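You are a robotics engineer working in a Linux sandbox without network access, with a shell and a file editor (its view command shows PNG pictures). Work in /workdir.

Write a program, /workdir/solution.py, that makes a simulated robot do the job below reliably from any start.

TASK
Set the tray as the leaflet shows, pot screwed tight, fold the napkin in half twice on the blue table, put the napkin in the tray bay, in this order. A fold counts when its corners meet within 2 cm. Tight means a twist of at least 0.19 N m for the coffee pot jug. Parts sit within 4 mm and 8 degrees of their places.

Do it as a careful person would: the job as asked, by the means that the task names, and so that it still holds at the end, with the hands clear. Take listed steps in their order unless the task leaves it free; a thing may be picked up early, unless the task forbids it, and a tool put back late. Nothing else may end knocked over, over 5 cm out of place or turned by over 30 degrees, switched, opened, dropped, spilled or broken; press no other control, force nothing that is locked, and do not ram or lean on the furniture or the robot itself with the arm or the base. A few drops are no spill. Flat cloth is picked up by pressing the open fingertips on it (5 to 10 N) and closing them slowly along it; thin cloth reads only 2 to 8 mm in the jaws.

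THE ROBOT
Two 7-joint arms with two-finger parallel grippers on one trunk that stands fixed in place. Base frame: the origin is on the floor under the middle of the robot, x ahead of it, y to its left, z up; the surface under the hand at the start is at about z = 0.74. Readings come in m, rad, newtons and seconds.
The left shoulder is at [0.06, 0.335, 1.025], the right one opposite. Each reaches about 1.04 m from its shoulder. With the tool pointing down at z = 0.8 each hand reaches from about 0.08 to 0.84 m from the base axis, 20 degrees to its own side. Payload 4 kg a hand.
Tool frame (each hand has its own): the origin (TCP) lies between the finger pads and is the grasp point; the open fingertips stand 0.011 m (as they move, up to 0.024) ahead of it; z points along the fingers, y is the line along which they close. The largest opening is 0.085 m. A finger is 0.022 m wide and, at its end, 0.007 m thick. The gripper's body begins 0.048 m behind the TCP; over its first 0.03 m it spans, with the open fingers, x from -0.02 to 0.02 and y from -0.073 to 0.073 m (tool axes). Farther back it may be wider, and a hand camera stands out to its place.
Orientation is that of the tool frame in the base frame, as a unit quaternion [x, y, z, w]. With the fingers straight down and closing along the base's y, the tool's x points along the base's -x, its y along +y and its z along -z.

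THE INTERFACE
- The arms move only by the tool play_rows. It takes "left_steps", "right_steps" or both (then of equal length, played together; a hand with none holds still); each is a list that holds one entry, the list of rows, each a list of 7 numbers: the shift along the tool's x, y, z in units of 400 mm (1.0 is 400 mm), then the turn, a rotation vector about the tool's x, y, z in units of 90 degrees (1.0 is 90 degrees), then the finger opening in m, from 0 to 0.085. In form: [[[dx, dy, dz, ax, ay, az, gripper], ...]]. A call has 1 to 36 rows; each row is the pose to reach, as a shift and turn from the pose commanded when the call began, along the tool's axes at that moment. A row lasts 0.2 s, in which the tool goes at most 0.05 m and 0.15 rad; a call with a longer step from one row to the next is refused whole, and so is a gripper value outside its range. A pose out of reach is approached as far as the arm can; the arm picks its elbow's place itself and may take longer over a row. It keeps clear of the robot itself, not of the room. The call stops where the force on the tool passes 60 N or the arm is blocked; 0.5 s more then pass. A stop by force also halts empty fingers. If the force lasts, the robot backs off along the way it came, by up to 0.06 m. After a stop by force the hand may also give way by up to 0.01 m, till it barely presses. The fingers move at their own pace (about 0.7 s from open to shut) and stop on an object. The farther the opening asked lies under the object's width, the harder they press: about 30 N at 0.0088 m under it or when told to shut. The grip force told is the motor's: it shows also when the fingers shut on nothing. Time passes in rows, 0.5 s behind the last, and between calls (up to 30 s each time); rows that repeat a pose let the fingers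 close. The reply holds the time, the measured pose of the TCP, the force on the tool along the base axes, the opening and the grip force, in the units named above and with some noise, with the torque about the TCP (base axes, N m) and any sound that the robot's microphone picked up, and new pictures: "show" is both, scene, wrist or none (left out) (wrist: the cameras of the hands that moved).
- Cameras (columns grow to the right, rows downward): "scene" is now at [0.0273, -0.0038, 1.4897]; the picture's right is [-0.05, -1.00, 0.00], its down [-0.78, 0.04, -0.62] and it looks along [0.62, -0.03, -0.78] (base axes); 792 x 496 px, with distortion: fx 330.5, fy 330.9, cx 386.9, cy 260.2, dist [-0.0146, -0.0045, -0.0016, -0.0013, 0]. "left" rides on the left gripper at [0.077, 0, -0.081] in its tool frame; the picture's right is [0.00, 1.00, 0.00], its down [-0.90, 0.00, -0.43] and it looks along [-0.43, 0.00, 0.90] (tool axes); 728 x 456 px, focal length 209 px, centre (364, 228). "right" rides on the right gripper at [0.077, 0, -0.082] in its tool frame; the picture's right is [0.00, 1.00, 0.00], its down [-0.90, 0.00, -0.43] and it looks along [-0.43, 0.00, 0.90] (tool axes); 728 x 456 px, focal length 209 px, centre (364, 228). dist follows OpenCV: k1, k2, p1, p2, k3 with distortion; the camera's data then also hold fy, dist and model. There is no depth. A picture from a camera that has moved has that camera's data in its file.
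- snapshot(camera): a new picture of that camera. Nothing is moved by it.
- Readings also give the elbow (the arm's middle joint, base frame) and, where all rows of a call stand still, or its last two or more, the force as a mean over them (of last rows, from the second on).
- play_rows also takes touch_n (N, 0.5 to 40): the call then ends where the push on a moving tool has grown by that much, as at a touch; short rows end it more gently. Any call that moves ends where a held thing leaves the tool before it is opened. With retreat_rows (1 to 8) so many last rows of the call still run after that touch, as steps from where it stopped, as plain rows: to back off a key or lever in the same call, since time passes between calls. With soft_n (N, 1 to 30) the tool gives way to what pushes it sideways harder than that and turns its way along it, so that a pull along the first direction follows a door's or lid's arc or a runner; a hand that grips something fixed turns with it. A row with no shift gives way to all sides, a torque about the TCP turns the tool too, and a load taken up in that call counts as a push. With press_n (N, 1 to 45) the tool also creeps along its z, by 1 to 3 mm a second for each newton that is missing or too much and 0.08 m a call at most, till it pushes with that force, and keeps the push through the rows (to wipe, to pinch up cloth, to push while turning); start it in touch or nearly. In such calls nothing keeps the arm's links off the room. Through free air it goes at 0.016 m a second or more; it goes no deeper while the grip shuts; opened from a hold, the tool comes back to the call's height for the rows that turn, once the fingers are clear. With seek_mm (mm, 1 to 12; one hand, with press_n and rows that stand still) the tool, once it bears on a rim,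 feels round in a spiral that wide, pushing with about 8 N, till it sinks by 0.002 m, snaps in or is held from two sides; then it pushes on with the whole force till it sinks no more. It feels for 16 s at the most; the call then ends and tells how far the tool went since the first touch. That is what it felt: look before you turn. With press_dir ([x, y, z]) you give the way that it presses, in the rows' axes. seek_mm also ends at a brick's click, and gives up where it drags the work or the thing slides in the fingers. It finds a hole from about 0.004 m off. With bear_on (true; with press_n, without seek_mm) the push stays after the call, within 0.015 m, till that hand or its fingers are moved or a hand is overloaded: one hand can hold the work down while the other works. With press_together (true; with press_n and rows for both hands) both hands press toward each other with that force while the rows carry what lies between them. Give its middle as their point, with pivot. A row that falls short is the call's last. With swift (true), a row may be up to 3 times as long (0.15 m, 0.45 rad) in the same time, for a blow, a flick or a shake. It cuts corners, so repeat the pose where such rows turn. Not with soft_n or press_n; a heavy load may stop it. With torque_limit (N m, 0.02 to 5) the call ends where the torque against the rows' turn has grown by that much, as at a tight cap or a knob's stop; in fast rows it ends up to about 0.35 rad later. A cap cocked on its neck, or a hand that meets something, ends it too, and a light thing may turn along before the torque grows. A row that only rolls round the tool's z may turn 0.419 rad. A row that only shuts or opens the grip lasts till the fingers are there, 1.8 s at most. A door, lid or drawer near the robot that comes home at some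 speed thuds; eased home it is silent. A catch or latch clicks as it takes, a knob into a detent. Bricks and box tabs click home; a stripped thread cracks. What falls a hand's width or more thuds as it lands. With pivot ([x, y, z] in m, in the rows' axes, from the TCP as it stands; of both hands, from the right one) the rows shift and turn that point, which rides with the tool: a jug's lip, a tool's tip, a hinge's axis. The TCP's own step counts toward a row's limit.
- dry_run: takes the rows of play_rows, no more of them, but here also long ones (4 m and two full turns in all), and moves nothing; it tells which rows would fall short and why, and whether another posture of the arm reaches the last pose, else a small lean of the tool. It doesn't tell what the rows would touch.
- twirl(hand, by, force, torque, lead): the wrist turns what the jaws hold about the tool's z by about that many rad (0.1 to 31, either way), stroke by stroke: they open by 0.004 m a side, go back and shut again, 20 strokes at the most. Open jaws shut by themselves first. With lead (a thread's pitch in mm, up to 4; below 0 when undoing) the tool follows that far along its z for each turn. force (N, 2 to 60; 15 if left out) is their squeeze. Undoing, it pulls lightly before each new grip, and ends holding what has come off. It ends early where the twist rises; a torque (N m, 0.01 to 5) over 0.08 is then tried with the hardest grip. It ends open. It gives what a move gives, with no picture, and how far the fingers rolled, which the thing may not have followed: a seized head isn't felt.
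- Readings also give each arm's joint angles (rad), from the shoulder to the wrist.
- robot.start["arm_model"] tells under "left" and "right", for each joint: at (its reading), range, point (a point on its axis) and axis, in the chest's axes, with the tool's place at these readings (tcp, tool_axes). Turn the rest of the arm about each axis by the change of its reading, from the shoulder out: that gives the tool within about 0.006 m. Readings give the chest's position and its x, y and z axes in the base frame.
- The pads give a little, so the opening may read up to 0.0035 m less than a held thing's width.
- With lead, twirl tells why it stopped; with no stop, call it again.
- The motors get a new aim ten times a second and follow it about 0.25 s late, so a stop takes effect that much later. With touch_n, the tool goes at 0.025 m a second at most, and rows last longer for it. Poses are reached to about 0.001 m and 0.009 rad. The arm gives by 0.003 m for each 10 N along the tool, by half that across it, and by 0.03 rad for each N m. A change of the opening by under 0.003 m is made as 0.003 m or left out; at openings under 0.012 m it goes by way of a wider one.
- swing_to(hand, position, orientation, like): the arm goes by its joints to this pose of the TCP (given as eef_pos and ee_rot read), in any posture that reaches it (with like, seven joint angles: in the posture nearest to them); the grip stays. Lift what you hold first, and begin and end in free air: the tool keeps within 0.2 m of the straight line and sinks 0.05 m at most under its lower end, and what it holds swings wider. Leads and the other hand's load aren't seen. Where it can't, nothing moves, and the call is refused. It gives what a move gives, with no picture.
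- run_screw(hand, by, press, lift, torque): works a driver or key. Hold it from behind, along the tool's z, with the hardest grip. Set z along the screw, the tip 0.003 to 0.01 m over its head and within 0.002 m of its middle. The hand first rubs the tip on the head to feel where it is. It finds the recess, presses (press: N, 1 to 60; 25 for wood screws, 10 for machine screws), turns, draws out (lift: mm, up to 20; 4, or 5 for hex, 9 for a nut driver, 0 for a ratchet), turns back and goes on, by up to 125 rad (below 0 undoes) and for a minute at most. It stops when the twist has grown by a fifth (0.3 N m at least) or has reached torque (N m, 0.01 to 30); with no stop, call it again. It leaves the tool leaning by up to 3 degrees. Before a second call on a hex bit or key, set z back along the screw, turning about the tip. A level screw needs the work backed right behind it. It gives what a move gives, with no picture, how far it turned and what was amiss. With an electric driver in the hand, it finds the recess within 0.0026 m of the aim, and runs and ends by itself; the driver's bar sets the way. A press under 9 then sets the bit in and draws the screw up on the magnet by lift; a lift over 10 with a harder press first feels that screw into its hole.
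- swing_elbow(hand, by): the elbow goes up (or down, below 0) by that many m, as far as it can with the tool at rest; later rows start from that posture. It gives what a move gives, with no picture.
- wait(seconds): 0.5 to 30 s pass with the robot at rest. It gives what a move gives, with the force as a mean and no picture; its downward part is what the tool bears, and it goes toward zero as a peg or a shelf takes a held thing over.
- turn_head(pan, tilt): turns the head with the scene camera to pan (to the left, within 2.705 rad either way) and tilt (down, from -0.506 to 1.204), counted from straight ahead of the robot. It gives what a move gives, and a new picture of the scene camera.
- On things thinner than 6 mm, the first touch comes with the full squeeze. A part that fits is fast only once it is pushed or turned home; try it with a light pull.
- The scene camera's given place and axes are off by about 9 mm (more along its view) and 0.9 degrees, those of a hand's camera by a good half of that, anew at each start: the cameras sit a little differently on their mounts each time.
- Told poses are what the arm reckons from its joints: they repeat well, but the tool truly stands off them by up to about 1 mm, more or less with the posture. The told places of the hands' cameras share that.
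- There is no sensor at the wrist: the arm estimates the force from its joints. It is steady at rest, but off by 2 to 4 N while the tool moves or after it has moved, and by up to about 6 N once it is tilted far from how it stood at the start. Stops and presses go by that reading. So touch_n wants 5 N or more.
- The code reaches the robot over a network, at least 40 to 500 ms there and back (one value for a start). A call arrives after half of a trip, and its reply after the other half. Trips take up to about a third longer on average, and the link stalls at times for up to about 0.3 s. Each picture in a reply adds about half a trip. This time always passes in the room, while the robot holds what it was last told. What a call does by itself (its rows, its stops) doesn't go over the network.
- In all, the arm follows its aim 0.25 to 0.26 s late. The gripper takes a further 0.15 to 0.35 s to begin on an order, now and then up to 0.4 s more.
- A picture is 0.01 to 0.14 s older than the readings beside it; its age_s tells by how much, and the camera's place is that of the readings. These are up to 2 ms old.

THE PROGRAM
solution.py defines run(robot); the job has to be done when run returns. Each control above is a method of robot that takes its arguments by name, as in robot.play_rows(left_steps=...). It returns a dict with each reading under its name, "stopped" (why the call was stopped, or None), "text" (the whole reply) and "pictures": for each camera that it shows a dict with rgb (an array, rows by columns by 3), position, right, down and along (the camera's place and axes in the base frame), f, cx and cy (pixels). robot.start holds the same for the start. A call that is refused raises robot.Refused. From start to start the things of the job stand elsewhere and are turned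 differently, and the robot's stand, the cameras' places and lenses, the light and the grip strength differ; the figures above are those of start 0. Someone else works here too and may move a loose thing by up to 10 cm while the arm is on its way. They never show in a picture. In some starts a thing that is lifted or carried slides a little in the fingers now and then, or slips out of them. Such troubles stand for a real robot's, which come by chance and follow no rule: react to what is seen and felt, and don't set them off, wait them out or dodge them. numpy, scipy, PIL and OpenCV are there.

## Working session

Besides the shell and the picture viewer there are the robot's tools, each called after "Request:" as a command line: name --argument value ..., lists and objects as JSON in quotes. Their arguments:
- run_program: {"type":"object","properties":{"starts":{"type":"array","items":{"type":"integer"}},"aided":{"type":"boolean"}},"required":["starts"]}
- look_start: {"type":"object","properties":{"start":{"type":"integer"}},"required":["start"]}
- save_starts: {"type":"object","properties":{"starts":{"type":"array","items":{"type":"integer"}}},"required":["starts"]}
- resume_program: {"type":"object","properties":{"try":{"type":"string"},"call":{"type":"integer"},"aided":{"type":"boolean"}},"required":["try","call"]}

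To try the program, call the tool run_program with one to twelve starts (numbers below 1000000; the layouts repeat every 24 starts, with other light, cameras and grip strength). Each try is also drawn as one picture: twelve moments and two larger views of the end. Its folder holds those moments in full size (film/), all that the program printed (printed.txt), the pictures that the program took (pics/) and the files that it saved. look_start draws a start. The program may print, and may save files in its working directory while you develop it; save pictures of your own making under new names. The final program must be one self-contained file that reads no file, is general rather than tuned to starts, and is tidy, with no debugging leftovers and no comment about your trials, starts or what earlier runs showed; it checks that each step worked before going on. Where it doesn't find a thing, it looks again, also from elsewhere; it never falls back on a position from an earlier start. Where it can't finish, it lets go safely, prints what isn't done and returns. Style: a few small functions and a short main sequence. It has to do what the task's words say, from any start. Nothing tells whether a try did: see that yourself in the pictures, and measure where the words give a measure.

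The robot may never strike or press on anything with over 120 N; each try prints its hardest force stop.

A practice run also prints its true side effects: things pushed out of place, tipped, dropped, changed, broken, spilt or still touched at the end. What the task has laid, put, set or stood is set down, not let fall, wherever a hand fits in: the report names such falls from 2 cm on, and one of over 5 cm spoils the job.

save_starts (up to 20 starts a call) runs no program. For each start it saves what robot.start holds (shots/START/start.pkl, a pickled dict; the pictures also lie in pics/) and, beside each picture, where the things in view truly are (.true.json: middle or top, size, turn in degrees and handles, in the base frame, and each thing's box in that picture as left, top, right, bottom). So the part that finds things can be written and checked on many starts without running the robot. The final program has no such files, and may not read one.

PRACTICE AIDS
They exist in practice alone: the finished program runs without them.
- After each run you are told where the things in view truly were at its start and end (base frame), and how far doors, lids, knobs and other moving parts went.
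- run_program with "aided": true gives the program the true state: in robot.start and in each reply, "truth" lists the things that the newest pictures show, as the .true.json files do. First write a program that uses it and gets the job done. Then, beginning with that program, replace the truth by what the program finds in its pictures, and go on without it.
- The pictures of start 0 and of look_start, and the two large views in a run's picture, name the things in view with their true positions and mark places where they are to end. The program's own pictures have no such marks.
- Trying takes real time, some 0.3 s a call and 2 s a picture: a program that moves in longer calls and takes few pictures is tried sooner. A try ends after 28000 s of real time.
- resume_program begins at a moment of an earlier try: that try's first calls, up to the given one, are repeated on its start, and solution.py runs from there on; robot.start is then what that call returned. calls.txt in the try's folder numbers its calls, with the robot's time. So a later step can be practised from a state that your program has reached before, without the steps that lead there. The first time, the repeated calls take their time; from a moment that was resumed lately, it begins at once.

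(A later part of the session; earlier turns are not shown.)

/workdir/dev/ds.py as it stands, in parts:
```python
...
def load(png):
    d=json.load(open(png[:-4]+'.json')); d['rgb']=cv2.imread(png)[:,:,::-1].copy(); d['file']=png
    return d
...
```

```bash
cd /workdir; cat dev/ds.py dev/off.py dev/pm.py; echo ------; cat dev/p9.py; echo -----; cat dev/p12.py; echo ----; cat dev/p13.py; echo
```

```text
"""dataset: recorded snapshots with truth"""
import json,glob,cv2,numpy as np,os
def load(png):
    d=json.load(open(png[:-4]+'.json')); d['rgb']=cv2.imread(png)[:,:,::-1].copy(); d['file']=png
    return d
def records(run):
    R=json.load(open(run+'/rec.json')); J=[(f,json.load(open(f))) for f in sorted(glob.glob(run+'/pics/*.json')) if not f.endswith('true.json') and '/000_' not in f]
    out=[];k=0
    for r in R:
        for i in range(k,len(J)):
            f,j=J[i]
            if f.endswith(r['cam']+'.json') and np.allclose(j['position'],r['position'],atol=2e-4): r['png']=f[:-5]+'.png'; k=i+1; out.append(r); break
    return out
RUNS=sorted(glob.glob('runs/03[89]_start*')+glob.glob('runs/040_start*'))
if __name__=='__main__':
    for r in RUNS: R=records(r); print(r,len(R),len(json.load(open(r+'/rec.json'))))
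    print(open(R[0]['png'][:-4]+'.json').read()); print(R[0]['truth'][0]); print([ (r['tag'],r['png'][-13:-10]) for r in R])
"""offline harness: runs src code on recorded pictures"""
import sys,pickle; sys.path.insert(0,'/workdir/dev')
from ds import *; from mont import mont
def src(*names):
    g={}
    for n in names: exec(compile(open(f'/workdir/src/{n}.py').read(),n,'exec'),g)
    return g
class FakeArm:
    def __init__(s,name): s.name=name; s.shift,s.twist=np.zeros((2,3)); s.robot=s; s.side=1 if name=='left' else -1
    def snapshot(s,camera): return {'pictures':{camera:s.pic}}
    def at(s,r): s.pic=load(r['png']); s.p=np.array(r['p']); s.R=np.array(r['R']); s.width=r['w']; return s
NAMES={'coffee pot boiler':'boiler','coffee funnel':'funnel','filter gasket':'gasket','coffee pot jug':'jug','coffee pot lid':'pot lid','blue sugar bowl':'sugar bowl','sugar bowl lid':'bowl lid','demitasse':'cup'}
def tfoot(t):
    p=np.array(t['centre'])-[0,0,t['size'][2]/2]; a=np.radians(t['yaw'])
    return p-0.010*np.array([np.cos(a),np.sin(a),0]) if 'jug' in t['name'] else p
def tparts(r): return [(NAMES[t['name']],tfoot(t),t) for t in r['truth'] if t['name'] in NAMES]
def arms(run):
    A={n:FakeArm(n) for n in('left','right')}
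    f=run+'/cal.pkl'
    if os.path.exists(f):
        for n,m in pickle.load(open(f,'rb')).items(): A[n].shift,A[n].twist=m
    return A
def mm(x,d=0): return '['+' '.join(f'{v*1e3:.{d}f}' for v in np.ravel(x))+']'
from off import *
globals().update(src('a_base','b_kinds','c_tray','d_view'))
CIRC={'boiler':[(20.8,64),(23.5,64),(27,56),(35,12)],'funnel':[(16.6,49),(23,49)],'gasket':[(23,6),(17,6)],'jug':[(33.6,70),(36,70),(27,21),(4.5,58)],
 'pot lid':[(36,8),(9,31.5),(7,34.5)],'sugar bowl':[(19.5,36),(23,36),(19.5,27),(24.5,26)],'bowl lid':[(23,8.5),(8.5,27),(5,30)],'cup':[(24.8,44),(21,44),(13.5,4)]}
def outline(circles,n=40):
    a=np.arange(n)*2*np.pi/n
    return np.concatenate([np.stack([r/1e3*toward(a+k)+z/1e3*UP,r/1e3*toward(a+k+0.02)+z/1e3*UP],1) for k,(r,z) in enumerate(circles)])
def posed(model,P): return P[:,None,None,:3]+(np.einsum('nij,mkj->nmki',turn(np.c_[P[:,3:5],np.zeros(len(P))]),model) if P[:,3:].any() else model)
def lat(*a): l=lattice(*a); return l.reshape(-1,l.shape[-1])
def cases(runs,near=0.13):
    for run in runs:
        A=arms(run)
        for r in records(run):
            if r['cam']!='right' or r['tag']=='survey': continue
            v=None
            for n,f,t in tparts(r):
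                d=np.linalg.norm((f-r['p'])[:2])
                if r['tag'][5:]!=n or d>0.05 or t['tilt']>20: continue
                if any(np.linalg.norm((g-f)[:2])<0.01 and g[2]>f[2] for _,g,_ in tparts(r)): continue
                v=v or View(A['right'].at(r)); yield run,r,v,n,f,t,'held' if r['tag'][:4]=='held' else 'hover' if f[2]<0.7425 or (n in('funnel','gasket') and f[2]<0.7605 and not any(m=='boiler' and np.linalg.norm((g-f)[:2])<0.01 for m,g,_ in tparts(r))) else 'set'
def overlay(v,model,pose,half=0.05,size=200,txt=''):
    c=v.pixels(pose[:3]+model[0,0,2]*UP); R=turn(np.r_[pose[3:5],0]); px=v.pixels(pose[:3]+model[:,0]@R.T); h=max(abs(px-c).max()*1.35,20); s=size/(2*h)
    im=cv2.warpAffine(np.uint8(v.rgb[:,:,::-1]),np.array([[s,0,size/2-s*c[0]],[0,s,size/2-s*c[1]]]),(size,size),flags=cv2.INTER_CUBIC)
    for p in (px-c)*s+size/2: cv2.circle(im,(int(round(p[0])),int(round(p[1]))),0,(0,255,0),1)
    cv2.putText(im,txt,(2,11),0,0.38,(0,255,255),1); return im
------
from pm import *
K={k.name:k for k in KINDS}
C=pickle.load(open('v/crops.pkl','rb')); AR={run:arms(run)['right'] for run in RUNS}
def edges(rgb,lw=1.0,sig=0.9,k=5,eps=0.012,off=25):
    L=np.log(np.float32(rgb)+off); L-=(1-lw)*L.mean(2,keepdims=True); sm=cv2.GaussianBlur(L,(0,0),sig)
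    s=cv2.Sobel(sm,-1,1,0,scale=0.125)+1j*cv2.Sobel(sm,-1,0,1,scale=0.125)
    return np.complex64((s**2).sum(2)/(cv2.dilate((abs(s)**2).sum(2),np.ones((k,k)))+eps**2))[...,None].view(np.float32)
def views(names,tags,**kw):
    for run,n,f,t,tag,d in C:
        if n in names and tag in tags:
            v=View.__new__(View); v.__dict__.update(d); v.arm=AR[run]; v.clear=np.float32(v.clear); v.edges=edges(v.rgb,**kw); yield run,v,n,f,t,tag
def held(v,n,m):
    Rt=v.R; lean=np.arccos(-Rt[2,2]); x=unit(level(Rt[:,0])); y=np.cross(UP,x); B=np.array([x,y,UP])
    nom=v.p-grip_pose(K[n],np.zeros(3),bearing(x),lean)[0]; piv=K[n].height*UP; m0=m-piv
    def pose(P): return (nom+piv+P[:,:3]@B)[:,None,None]+(m0.reshape(-1,3)@turn(P[:,3:]@B[:2]).transpose(0,2,1)).reshape(len(P),-1,2,3)
    merit=lambda P:rate([v],pose(P))-np.abs(P)@[2,2,1,0.2,0.2]
    p,s=climb(merit,lat(np.array([0,0,-0.007,0,0]),[.008,.002,.013,0,0],[.001,.001,.001,1,1]),np.array([.0007,.0007,.001,0.02,0.02]))
    p,s=climb(merit,lat(p*[1,1,1,0,0],[0,0,0,0.2,0.3],[1,1,1,0.02,0.02]),np.array([.0007,.0007,.001,0.02,0.02]))
    return B,nom+piv+p[:3]@B-turn(p[3:]@B[:2])@piv/2-piv/2,p,s
if __name__=='__main__':
    np.set_printoptions(precision=2,suppress=True,linewidth=200)
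    CIRC.update({'boiler':[(20.8,64),(23.5,64),(27,56),(35,12),(19.8,4)],'gasket':[(22.6,6),(22.6,0),(17,6)]})
    for kw in eval(sys.argv[1]):
        print(kw); res={}
        for run,v,n,f,t,tag in views(K,['held'],**kw):
            B,g,p,s=held(v,n,outline(CIRC[n],32)); res.setdefault(n,[]).append(np.r_[B@(g-f)*1e3,np.degrees(norm(p[3:]))-t['tilt'],s])
        for k in res: a=np.array(res[k]); print(f' {k:11s}','mean',a.mean(0),'sd',a.std(0),'max',abs(a[:,:4]).max(0),a[:,-1].min().round(2),flush=True)
-----
from pm import *; import time
for run in RUNS[4+int(sys.argv[1])::2]:
    A=arms(run); R=[r for r in records(run) if r['tag']=='survey']; P={}
    for r in R:
        for n,f,t in tparts(r): P[n,round(f[0],2),round(f[1],2)]=f
    V=[View(A[r['cam']].at(r)) for r in R if r['cam']=='right' or sys.argv[2]=='both']; s=run[5:]; t=time.time()
    for k in KINDS:
        S=sightings(V,k,np.array([0.68,-0.2,0]),(0.32,0.58)); T=[f for key,f in P.items() if key[0]==k.name]
        good=[max([x for x in S if norm(x[1]-f)<0.005],key=lambda x:x[0],default=(-1,0,-1)) for f in T]; bad=max([x for x in S if min(norm((x[1]-f)[:2]) for f in T)>0.005],key=lambda x:x[0])
        w=[key[0][:3] for key,f in P.items() if norm((f-bad[1])[:2])<0.02]; g=min(good,key=lambda x:x[0])
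        s+=f" | {k.name[:3]} {g[0]*100:.0f}/{g[2]*100:.0f} {bad[0]*100:.0f}/{bad[2]*100:.0f}{w[0] if w else '   '}"
    print(s,round(time.time()-t),flush=True)
----
from pm import *; import time
ims=[]
for run in [RUNS[k] for k in(5,7,10,11,15,20)]:
    A=arms(run); R=[r for r in records(run) if r['tag']=='survey']
    V=[View(A[r['cam']].at(r)) for r in R]
    cells=lattice(np.array([0.7,0,TABLE]),(0.42,0.9,0),0.003)[:,:,0]
    T=np.array([v.tints(cells) for v in V]); n=(~np.isnan(T[...,0])).sum(0); d=norm(T*[0.25,1,1]); tab=(d<0.15).sum(0)
    med=np.nan_to_num(np.nanmedian(T,0)); rgb=np.exp(med[...,:1]+np.dstack([med[...,2],0*n,med[...,1]]))*[150,130,110]
    nr=(~np.isnan(T[1::2,...,0])).sum(0)
    ims+=[np.uint8(rgb.clip(0,255))[::-1,::-1],np.uint8(np.dstack([(tab>0)*255,(tab>=0.5*n)*(n>0)*255,nr*50]))[::-1,::-1]]
mont(ims,'v/m.png',2)
```

```bash
cd /workdir; cat dev/k0.py; echo -------; cat dev/k9.py; echo ------; cat dev/k6.py
```

```text
import numpy as np, cv2
from scipy.spatial.transform import Rotation as Rot
UP = np.array([0, 0, 1.0]); X = np.array([1.0, 0, 0]); Y = np.array([0, 1.0, 0]); TZ = 0.74
def unit(v): return np.array(v, float) / np.linalg.norm(v)
def flat(v): return np.array([v[0], v[1], 0.0])
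def rot(v): return Rot.from_rotvec(v).as_matrix()
def hd(a): return np.array([np.cos(a), np.sin(a), 0.0])
def frame(cam, lean=(0, 0, 0)):
    """fingers down, camera toward cam; then the fingers are tipped toward lean by its length"""
    x = unit(flat(cam)); return rot(np.cross(lean, UP)) @ np.column_stack([x, np.cross(-UP, x), -UP])
def tip(w): return 0.024 - (0.057 - np.sqrt(0.057**2 - max(w/2 - 0.0063, 0)**2))
def line(a, b, n): return [np.array(a, float) + (np.array(b, float) - a) * k / n for k in range(1, n + 1)]
def mm(x): return '[' + ' '.join(str(int(round(v * 1e3))) for v in np.ravel(x)) + ']'
def TN(r):
    t = [t for t in r['truth'] if t['name'] == 'napkin'][0]; return np.array(t['own_corners']), t['top_z']
def spread(C): return int(round(1e3 * max(np.linalg.norm(a - b) for a in C for b in C)))
def rep(C, e): return f"S={spread(C)} a{mm((C - C.mean(0)) @ e)} b{mm((C - C.mean(0)) @ np.cross(UP, e))}"
class Arm:
    def __init__(s, robot, name):
        s.robot, s.name, s.grip = robot, name, 0.085; s.side = 1 if name == 'left' else -1
        s.shoulder = np.array([0.06, 0.335 * s.side, 1.025]); s.read(robot.start); s.grip = min(s.w, 0.085) if s.w > 0.012 else 0.0
    def read(s, r):
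        s.r = r; s.p = np.array(r[s.name + '_eef_pos']); s.R = Rot.from_quat(r[s.name + '_ee_rot']).as_matrix()
        s.F = np.array(r[s.name + '_wrist_force']); s.T = np.array(r[s.name + '_torque']); s.w = r[s.name + '_gripper_width']; s.q = np.array(r[s.name + '_joint angles'])
        return r
    @property
    def t(s): return s.p + s.R[:, 2] * tip(s.w)
    def rows(s, tips, Rs=None, grips=None):
        Rs = [s.R] * len(tips) if Rs is None else [Rs] * len(tips) if np.ndim(Rs) == 2 else Rs
        grips = [s.grip] * len(tips) if grips is None else grips; out = []
        for t, R, g in zip(tips, Rs, grips):
            p = t - R[:, 2] * tip(g); d = np.linalg.norm(p - 0.31 * R[:, 2] - s.shoulder)
            if d > 0.732: print('REACH', s.name, mm(p), mm(d))
            out.append([*map(float, s.R.T @ (p - s.p) / 0.4), *map(float, Rot.from_matrix(s.R.T @ R).as_rotvec() / (np.pi / 2)), float(g)])
        s.grip = grips[-1]; return out
    def snap(s): return s.robot.snapshot(camera=s.name)
def play(arms, rows, **kw):
    r = arms[0].robot.play_rows(**{A.name + '_steps': [x] for A, x in zip(arms, rows)}, **kw)
    aims = [(A.p + A.R @ np.array(x[-1][:3]) * 0.4) for A, x in zip(arms, rows)]
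    for A in arms: A.read(r)
    if r['stopped'] and 'touch_n' not in kw: print('STOP', r['stopped'])
    elif 'touch_n' not in kw and 'press_n' not in kw:
        for A, p in zip(arms, aims):
            if np.linalg.norm(A.p - p) > 0.008: print('SHORT', A.name, mm(A.p - p), np.round(A.q, 2))
    return r
def move(arms, tips, Rs=None, grip=None, step=0.04, turn=0.12, **kw):
    Rs = Rs or [A.R for A in arms]; rv = [Rot.from_matrix(R @ A.R.T).as_rotvec() for A, R in zip(arms, Rs)]
    n = int(max(max(np.linalg.norm(t - A.t) / step, np.linalg.norm(v) / turn) for A, t, v in zip(arms, tips, rv))) + 1
    return play(arms, [A.rows(line(A.t, t, n), [rot(v * k / n) @ A.R for k in range(1, n + 1)], None if grip is None else [grip] * n) for A, t, v in zip(arms, tips, rv)], **kw)
def go(A, t, R=None, **kw): return move([A], [np.array(t, float)], None if R is None else [R], **kw)
def swing(A, t, R, q7):
    for k in range(4):
        try: return A.read(A.robot.swing_to(hand=A.name, position=[float(x) for x in t - R[:, 2] * tip(A.w) + 0.02 * k * UP], orientation=Rot.from_matrix(R).as_quat().tolist(), like=[-0.3, 0.8, -1, 1.5, 0.8, 1, q7] if np.isscalar(q7) else q7))
        except A.robot.Refused: go(A, A.t + 0.02 * UP, rot(0.3 * A.side * UP) @ A.R)
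def pinch(arms, pts, Rs, w0, f, z=0.742, shift=0.0, end=0.0, step=0.0032, **kw):
    ps = [flat(p) + (z + 0.011 * abs(R[2, 0])) * UP for p, R in zip(pts, Rs)]
    move(arms, [p + 0.035 * UP for p in ps], Rs, grip=w0)
    play(arms, [A.rows(line(A.t, p + 0.003 * UP, 3) + [p + 0.001 * UP, p], R) for A, p, R in zip(arms, ps, Rs)])
    n = int((w0 - 0.012) / step); ws = [w0] * 3 + [w0 - (w0 - 0.012) * k / n for k in range(1, n + 1)] + [end] * 2
    for A in arms: A.grip = end
    return play(arms, [[[0, shift * (w0 - w) / 2 / 0.4, 0, 0, 0, 0, w] for w in ws]] * len(arms), press_n=f, **kw)
def hoist(arms, off, rv=(0, 0, 0), n=10, **kw):
    return play(arms, [A.rows([A.t + off * np.array([(k / n) ** 2, (k / n) ** 2, k / n]) for k in range(1, n + 1)], [rot(np.array(rv) * k / n) @ A.R for k in range(1, n + 1)]) for A in arms], **kw)
def lay(arms, m, hang, roll, z0=TZ, end=0.008, **kw):
    """from hanging: sweep along m while coming down"""
    h = arms[0].t[2] - z0; prof = line([0, h], [0.01, min(h, hang + 0.008)], 2); prof += line(prof[-1], [0.055, hang - 0.016], 5); prof += line(prof[-1], [0.055 + (hang - 0.016 - end) * 1.12, end], 12)
    a = np.cross(UP, m); rolls = np.r_[np.zeros(7), np.linspace(0, roll, 12)]
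    return play(arms, [A.rows([flat(A.t) + s * m + (z0 + h) * UP for s, h in prof], [rot(a * r) @ A.R for r in rolls]) for A in arms], **kw)
def letgo(arms, w=0.024, up=0.06, **kw):
    return play(arms, [A.rows([A.t] * 4 + line(A.t, A.t - 0.035 * A.R[:, 2], 3) + line(A.t - 0.035 * A.R[:, 2], A.t - 0.035 * A.R[:, 2] + up * UP - 0.03 * X, 2), None, [0.012, 0.018] + [w] * 7) for A in arms], **kw)
def fold1(robot, L, A, spine, C, w1=0.042, m=-1, keep=False):
    C = C[np.argsort(C[:, 1])]; a, b = C[2:].mean(0), C[:2].mean(0); e = unit(flat(a - b)); n = m * X
    Rs = [frame(-e), frame(e, 0.2 * e)]; arms = [L, A]
    swing(L, flat(a) + 0.88 * UP, Rs[0], 0.8); swing(A, flat(b) - 0.03 * Y - 0.02 * X + 0.88 * UP, Rs[1], 0.8)
    robot.turn_head(pan=0.3, tilt=0.95)
    o = 0.0025 * np.cross(UP, e); pinch(arms, [a - 0.016 * e + o, b + 0.016 * e + o], Rs, w1, 7); s = f"F1 w={mm([L.w*10, A.w*10])}"
    d = np.linalg.norm(L.t - A.t) / 2; yaw = np.arctan2(e[0], e[1]); hoist(arms, 0.1 * UP - 0.03 * X, n=5)
    move(arms, [spine - 0.173 * n + X_.side * d * Y + 0.912 * UP for X_ in arms], [rot(0.15 * np.cross(UP, n)) @ rot(yaw * UP) @ X_.R for X_ in arms], step=0.025); e = Y
    lay(arms, n, 0.15 - w1 / 2, 0)
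    C, z = TN(letgo([A] if keep else arms, show='scene')); C = C[np.argsort(C[:, 1])]; print(s, f"{mm(C[0] - C[1])}{mm(C[2] - C[3])} top={z}")
    return C, e, n
def yellow(pic, z):
    im = pic['rgb'].astype(float); m = ((im[..., 0] - im[..., 2] > 0.12 * im[..., 0]) & (im[..., 1] > 0.68 * im[..., 0]) & (im[..., 0] > 110)).astype(np.uint8)
    v, u = np.nonzero(cv2.morphologyEx(m, cv2.MORPH_OPEN, np.ones((3, 3))))
    d = np.array(pic['along']) + np.outer((u - pic['cx']) / pic['f'], pic['right']) + np.outer((v - pic['cy']) / pic['f'], pic['down'])
    o = np.array(pic['position']); return o + d * ((z - o[2]) / d[:, 2:])
def dice(robot): return np.random.default_rng(int(robot.start['pictures']['scene']['f'] * 1000))
def scoop(A, c, u, lean=0.8, depth=0.022, cam=1, **kw):
    """face grip on a corner c that overhangs the table's edge; u points into the cloth"""
    R = frame(cam * np.cross(UP, u), lean * u); y = R[:, 1] * np.sign(R[2, 1]); f = flat(c) + depth * u + TZ * UP
    go(A, f - 0.05 * u + 0.0425 * y + 0.02 * UP, R, grip=0.085)
    P = line(A.t, f - 0.045 * u + 0.0425 * y - 0.035 * UP, 3) + line(f - 0.045 * u + 0.0425 * y - 0.035 * UP, f + 0.0425 * y - 0.035 * UP, 3) + line(f + 0.0425 * y - 0.035 * UP, f + 0.0425 * y + 0.005 * UP, 5)
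    play([A], [A.rows(P)], **kw); ws = list(np.linspace(0.075, 0.012, 8)) + [0, 0]
    return play([A], [A.rows([f + 0.005 * UP + y * w / 2 for w in [0.085] + ws[:-1]], None, ws)], **kw)
def flip(arms, ends, Rend, var, n=36, **kw):
    k = np.arange(1, n + 1); rows = []; r = np.interp(k, [0, 25], [0, 1])
    g = np.interp(k, [0, 3, 12, 25, 28, 34, 36], [0, 0.07, 0.24, 0.45, 0.62, 0.96, 1])
    f = np.interp(k, [0, 3, 12, 25, 28, 34, 36], [[0, 0.04, 0.075, 0.095, 0.095, 0.02, 0], [0, 0.035, 0.06, 0.075, 0.08, 0.02, 0]][var])
    for A, b, Re in zip(arms, ends, Rend):
        P = [A.t + (b - A.t) * g[k] + f[k] * UP - A.side * 0.008 * np.sin(np.pi * r[k]) * X for k in range(n)]
        axis = A.R[:, 2] * np.sign(A.R[0, 2]); v = Rot.from_matrix(Re @ (rot(np.pi * axis) @ A.R).T).as_rotvec()
        rows.append(A.rows(P, [rot(v * g[k]) @ rot(np.pi * r[k] * axis) @ A.R for k in range(n)]))
    return play(arms, rows, **kw)
-------
def run(robot):
    L, A = Arm(robot, 'left'), Arm(robot, 'right'); arms = [L, A]; var = int(dice(robot).integers(2))
    tray = flat([t for t in robot.start['truth'] if t['name'] == 'coffee tray'][0]['centre']); xe = tray[0] - 0.255
    C, _ = TN(robot.start)
    C, e, n = fold1(robot, L, A, np.array([xe - 0.031 + 0.135, 0.15, 0]), C, m=1, keep=True)
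    a, b = flat(C[:2].mean(0)), flat(C[2:].mean(0)); print('VAR', var, 'overhang', mm(xe - C[:, 0]))
    go(L, L.t, frame(-Y, -0.5 * X), turn=0.08); u = hd(0.25)
    swing(A, np.array([xe - 0.04, 0.15, 0.85]), frame(-np.cross(UP, u), 0.6 * u), [0.7, 1.1, -0.9, 1.5, 1.7, 1.1, 2.7])
    scoop(A, b - 0.017 * Y, u, lean=0.6, depth=min(0.021, xe - b[0] - 0.008), cam=-1); print('scoop', mm(A.w * 10), )
    off = A.t - b; mid = (a + b)[1]
    ends = [np.array([L.t[0] + 0.001, mid - L.t[1] - 0.005, 0.756]), a + (off[0] + 0.006) * X - (off[1] + (0.006 if var == 0 else 0.002)) * Y + 0.753 * UP]
    D, z = TN(flip(arms, ends, [frame(Y, -0.25 * X), frame(np.cross(UP, hd(-0.25)), 0.6 * hd(-0.25))], 0, show='wrist')); print('flipped', mm([L.w * 10, A.w * 10]), rep(D, X), 'lower moved', mm(D[1:3].mean(0)[:2] - a[:2]))
    if var == 1: play(arms, [L.rows([L.t] * 9, None, [0.012, 0.018] + [0.024] * 7), A.rows([A.t] * 4 + line(A.t, A.t - 0.035 * Y + 0.003 * UP, 5), None, [0.012] * 9)])
    letgo(arms, w=0.024); go(L, [xe + 0.13, 0.1, 0.9], frame([-1, 1, 0], [0, -0.1, 0])); C, z = TN(L.snap()); print(rep(C, X), z, 'overhang', mm(xe - C[:, 0]), mm(C[:, 2]))
    if spread(C) > 40: return
    go(L, [0.55, 0.4, 0.92])
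    u = hd(0.75); c = flat(C.mean(0)); p = c - 0.01 * u + 0.84 * UP; swing(A, p, frame(np.cross(UP, u), 0.6 * u), [0.1, 1.25, -1.2, 2.3, 2.2, 1.2, -0.3])
    scoop(A, c, u, lean=0.6, depth=min(0.027, (xe - c[0] - 0.005) / u[0] - 0.011), cam=1, show='wrist'); print('scoop', mm(A.w * 10), )
    D, z = TN(hoist([A], 0.27 * UP + 0.12 * u, 0.18 * np.cross(UP, u), n=14, show='scene')); print('hang', mm(A.w * 10), rep(D, u), mm(D[:, 2]))
    robot.turn_head(pan=-0.45, tilt=0.9); bay = tray - 0.082 * Y; end = bay - 0.08 * u; hang = 0.19; run_ = 0.055 + (hang - 0.03) * 1.12
    go(A, [xe + 0.03, bay[1], 1.0], step=0.03); go(A, end + run_ * u + 0.97 * UP, step=0.02)
    lay([A], -u, hang, 0.0, z0=0.746, end=0.014); letgo([A], w=0.03)
    C, z = TN(go(A, bay - 0.05 * X + 0.92 * UP, frame(X, 0.3 * X), grip=0.085, show='wrist')); print('bay', rep(C, u), z, mm(C.mean(0) - bay))
------
def shape(C):
    C = C[np.argsort(np.arctan2(*(C - C.mean(0))[:, 1::-1].T))]
    return f"sides{mm(np.linalg.norm(C - np.roll(C, 1, 0), axis=1))} diag{mm([np.linalg.norm(C[0] - C[2]), np.linalg.norm(C[1] - C[3])])} c{mm(C.mean(0))}"
def drag(L, p, n, d, yaw):
    R = frame(n); swing(L, flat(p) + 0.82 * UP, R, 0.8); go(L, flat(p) + 0.745 * UP, R, step=0.02)
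    k = 24; play([L], [[[0, 0, 0, 0, 0, 0, 0.085]] * 3], press_n=5)
    play([L], [L.rows(line(L.t, L.t + d, k), [rot(yaw * UP * j / k) @ L.R for j in range(1, k + 1)])], press_n=5)
    return TN(go(L, L.t + 0.1 * UP, show='scene'))
def run(robot):
    L, A = Arm(robot, 'left'), Arm(robot, 'right'); arms = [L, A]
    tray = flat([t for t in robot.start['truth'] if t['name'] == 'coffee tray'][0]['centre']); xe = tray[0] - 0.255
    C, _ = TN(robot.start); C = C[np.argsort(C[:, 1])]; a, b = C[2:].mean(0), C[:2].mean(0); e = unit(flat(a - b))
    if np.linalg.norm(flat(b - A.shoulder)) > 0.72:
        C, z = drag(L, a - 0.025 * e, e, np.array([-0.11, 0.12, 0]), 0.4); print('drag', shape(C), z)
        C = C[np.argsort(C[:, 1])]; a, b = C[2:].mean(0), C[:2].mean(0); e = unit(flat(a - b))
        C, z = drag(L, b + 0.025 * e, -e, np.array([-0.0, -0.1, 0]), -0.2); print('drag', shape(C), z)
    C, e, n = fold1(robot, L, A, np.array([xe - 0.034 + 0.135, 0.2, 0]), C, m=1, keep=True)
    a, b = flat(C[:2].mean(0)), flat(C[2:].mean(0)); print('overhang', mm(xe - C[:, 0]))
    go(L, L.t, frame(-Y, -0.2 * X)); go(A, [xe - 0.07, 0.15, 0.84], frame(Y, 0.6 * X))
    u = hd(0.0); scoop(A, b - 0.014 * Y, u, lean=0.65, depth=min(0.022, xe - b[0] - 0.006), show='wrist'); print('scoop', mm(A.w * 10), mm(A.t), np.round(A.q, 2))
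    off = A.t - b
    mid = (a + b)[1]; Re = rot(-0.55 * frame(-Y, 0.65 * X)[:, 2]) @ frame(-Y, 0.65 * X)
    ends = [np.array([L.t[0], mid - L.t[1], 0.754]), a + off[0] * X - off[1] * Y + 0.756 * UP]
    D, z = TN(flip(arms, ends, [frame(X, -0.1 * X), frame(X, 0.7 * X)], [frame([0.5, 1, 0], -0.2 * X), Re], n=26, show='both')); print('flipped', mm([L.w * 10, A.w * 10]), rep(D, X), np.round(A.q, 2))
    letgo(arms, w=0.03); go(L, [xe + 0.16, 0.2, 0.86], frame([-0.3, -1, 0], [-0.1, -0.2, 0])); C, z = TN(L.snap()); print(rep(C, X), z, 'overhang', mm(xe - C[:, 0]))
    if spread(C) > 40: return
    go(L, [0.55, 0.4, 0.92], frame([-0.3, -1, 0], [-0.1, -0.5, 0]))
    u = hd(0.75); c = flat(C.mean(0)); p = c - 0.03 * u + 0.84 * UP; go(A, p, frame(X, 0.6 * X)); go(A, p, frame(np.cross(UP, u), 0.65 * u))
    scoop(A, c, u, lean=0.7, depth=min(0.027, (xe - c[0] - 0.005) / u[0] - 0.011), cam=1, show='wrist'); print('scoop', mm(A.w * 10), mm(A.t), np.round(A.q, 2))
    D, z = TN(hoist([A], 0.27 * UP + 0.12 * u, 0.28 * np.cross(UP, u), n=14, show='scene')); print('hang', mm(A.w * 10), rep(D, u), mm(D[:, 2]))
    robot.turn_head(pan=-0.45, tilt=0.9); bay = tray - 0.082 * Y; end = bay - 0.08 * u; hang = 0.19; run_ = 0.055 + (hang - 0.03) * 1.12
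    go(A, [xe + 0.03, bay[1], 1.0], step=0.03); go(A, end + run_ * u + 0.97 * UP, step=0.02, show='scene')
    lay([A], -u, hang, 0.0, z0=0.746, end=0.014, show='both'); letgo([A], w=0.03)
    C, z = TN(go(A, bay - 0.05 * X + 0.92 * UP, frame(X, 0.3 * X), grip=0.085, show='both')); print('bay', rep(C, u), z, mm(C.mean(0) - bay))
```

```bash
cd /workdir; cat > dev/q1.py <<'E'
import json,glob,numpy as np
for n in range(24):
    T={}
    for f in glob.glob(f'shots/{n}/pics/*.true.json'):
        d=json.load(open(f)); d=d if isinstance(d,list) else d.get('things',d)
        for t in d: T.setdefault(t['name'],t)
    tr=np.array(T['coffee tray']['centre']); g=lambda k:(np.round((np.array(T[k]['centre'])-tr)[:2]*1e3).astype(int).tolist(),round(T[k]['yaw'])) if k in T else None
    print(n,np.round(tr[:2],2),'leaf',g('coffee tray leaflet'),'rest',g('funnel rest'),'boil',g('coffee pot boiler'),'jug',g('coffee pot jug'),[k for k in T if k not in('coffee tray','coffee tray leaflet','funnel rest','coffee pot boiler','coffee funnel','filter gasket','coffee pot jug','coffee pot lid','blue sugar bowl','sugar bowl lid','demitasse','napkin')])
print(T['coffee tray leaflet'],T['funnel rest'])
E
python dev/q1.py; rm -f v/m.png; python dev/p13.py
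```

```text
0 [ 0.72 -0.25] leaf None rest ([-190, 60], -90) boil ([92, 277], -70) jug ([-188, 200], 90) ['blue table', 'tray bay']
1 [ 0.67 -0.25] leaf None rest ([-196, 55], -94) boil ([115, 323], -69) jug ([-189, 194], 4) ['blue table', 'tray bay']
2 [ 0.62 -0.2 ] leaf None rest ([-210, 41], -89) boil ([83, 323], -106) jug ([-198, 211], -155) ['blue table', 'tray bay']
3 [ 0.72 -0.4 ] leaf None rest ([-204, -23], -96) boil ([109, 274], -115) jug ([-191, 200], 96) ['blue table', 'tray bay']
4 [ 0.62 -0.3 ] leaf None rest ([-168, -16], -83) boil ([82, 275], -80) jug ([-207, 206], -115) ['blue table', 'tray bay']
5 [ 0.62 -0.35] leaf ([269, 10], -96) rest ([-193, 71], -86) boil ([80, 275], -90) jug ([-210, 244], 100) ['tray bay']
6 [ 0.67 -0.3 ] leaf None rest ([-202, 68], -86) boil ([99, 266], 70) jug ([-207, 227], 90) ['blue table', 'tray bay']
7 [ 0.67 -0.2 ] leaf None rest ([-184, 49], -90) boil ([101, 301], 6) jug ([-175, 215], 93) ['blue table', 'tray bay']
8 [ 0.67 -0.2 ] leaf None rest ([-188, 38], -99) boil ([156, 325], 18) jug ([-219, 210], -115) ['blue table', 'tray bay']
9 [ 0.67 -0.2 ] leaf None rest ([-194, 56], -86) boil ([161, 283], 160) jug ([-191, 202], 90) ['blue table', 'tray bay']
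10 [ 0.67 -0.35] leaf None rest ([-185, 47], -85) boil ([221, 240], -92) jug ([-197, 211], -22) ['blue table', 'tray bay']
11 [ 0.67 -0.3 ] leaf None rest ([-169, 60], -99) boil ([77, 303], -82) jug ([-192, 220], 94) ['blue table', 'tray bay']
12 [ 0.72 -0.25] leaf None rest ([-198, 52], -87) boil ([95, 319], -1) jug ([-198, 202], 94) ['blue table', 'tray bay']
13 [ 0.72 -0.2 ] leaf None rest ([-181, 64], -82) boil ([146, 307], -4) jug ([-170, 206], 91) ['blue table', 'tray bay']
14 [ 0.67 -0.25] leaf None rest ([-192, 62], -87) boil ([127, 278], -178) jug ([-180, 205], 90) ['blue table', 'tray bay']
15 [ 0.67 -0.25] leaf None rest ([-169, 34], -89) boil ([114, 280], -106) jug ([-218, 215], -132) ['blue table', 'tray bay']
16 [ 0.62 -0.2 ] leaf ([281, -6], -95) rest ([-165, 68], -95) boil ([218, 312], 174) jug ([-195, 213], 97) ['blue table', 'tray bay']
17 [ 0.67 -0.3 ] leaf None rest ([-199, 47], -74) boil ([125, 268], -10) jug ([-172, 210], 93) ['blue table', 'tray bay']
18 [ 0.72 -0.35] leaf None rest ([-196, 66], -102) boil ([85, 272], -114) jug ([-202, 220], -11) ['blue table', 'tray bay']
19 [ 0.67 -0.35] leaf None rest ([-179, 0], -97) boil ([166, 277], -102) jug ([-183, 209], 89) ['blue table', 'tray bay']
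20 [ 0.67 -0.25] leaf None rest ([-179, 58], -89) boil ([80, 289], 162) jug ([-193, 215], 95) ['blue table', 'tray bay']
21 [ 0.67 -0.25] leaf None rest ([-179, 38], -90) boil ([93, 272], -16) jug ([-184, 208], 93) ['blue table', 'tray bay']
22 [ 0.67 -0.2 ] leaf None rest ([-187, 47], -85) boil ([177, 301], -21) jug ([-216, 195], -1) ['blue table', 'tray bay']
23 [ 0.67 -0.25] leaf None rest ([-172, 59], -83) boil ([117, 287], 13) jug ([-200, 214], 83) ['blue table', 'tray bay']Traceback (most recent call last):
  File "/workdir/dev/q1.py", line 9, in <module>
    print(T['coffee tray leaflet'],T['funnel rest'])
          ~^^^^^^^^^^^^^^^^^^^^^^^
KeyError: 'coffee tray leaflet'
```

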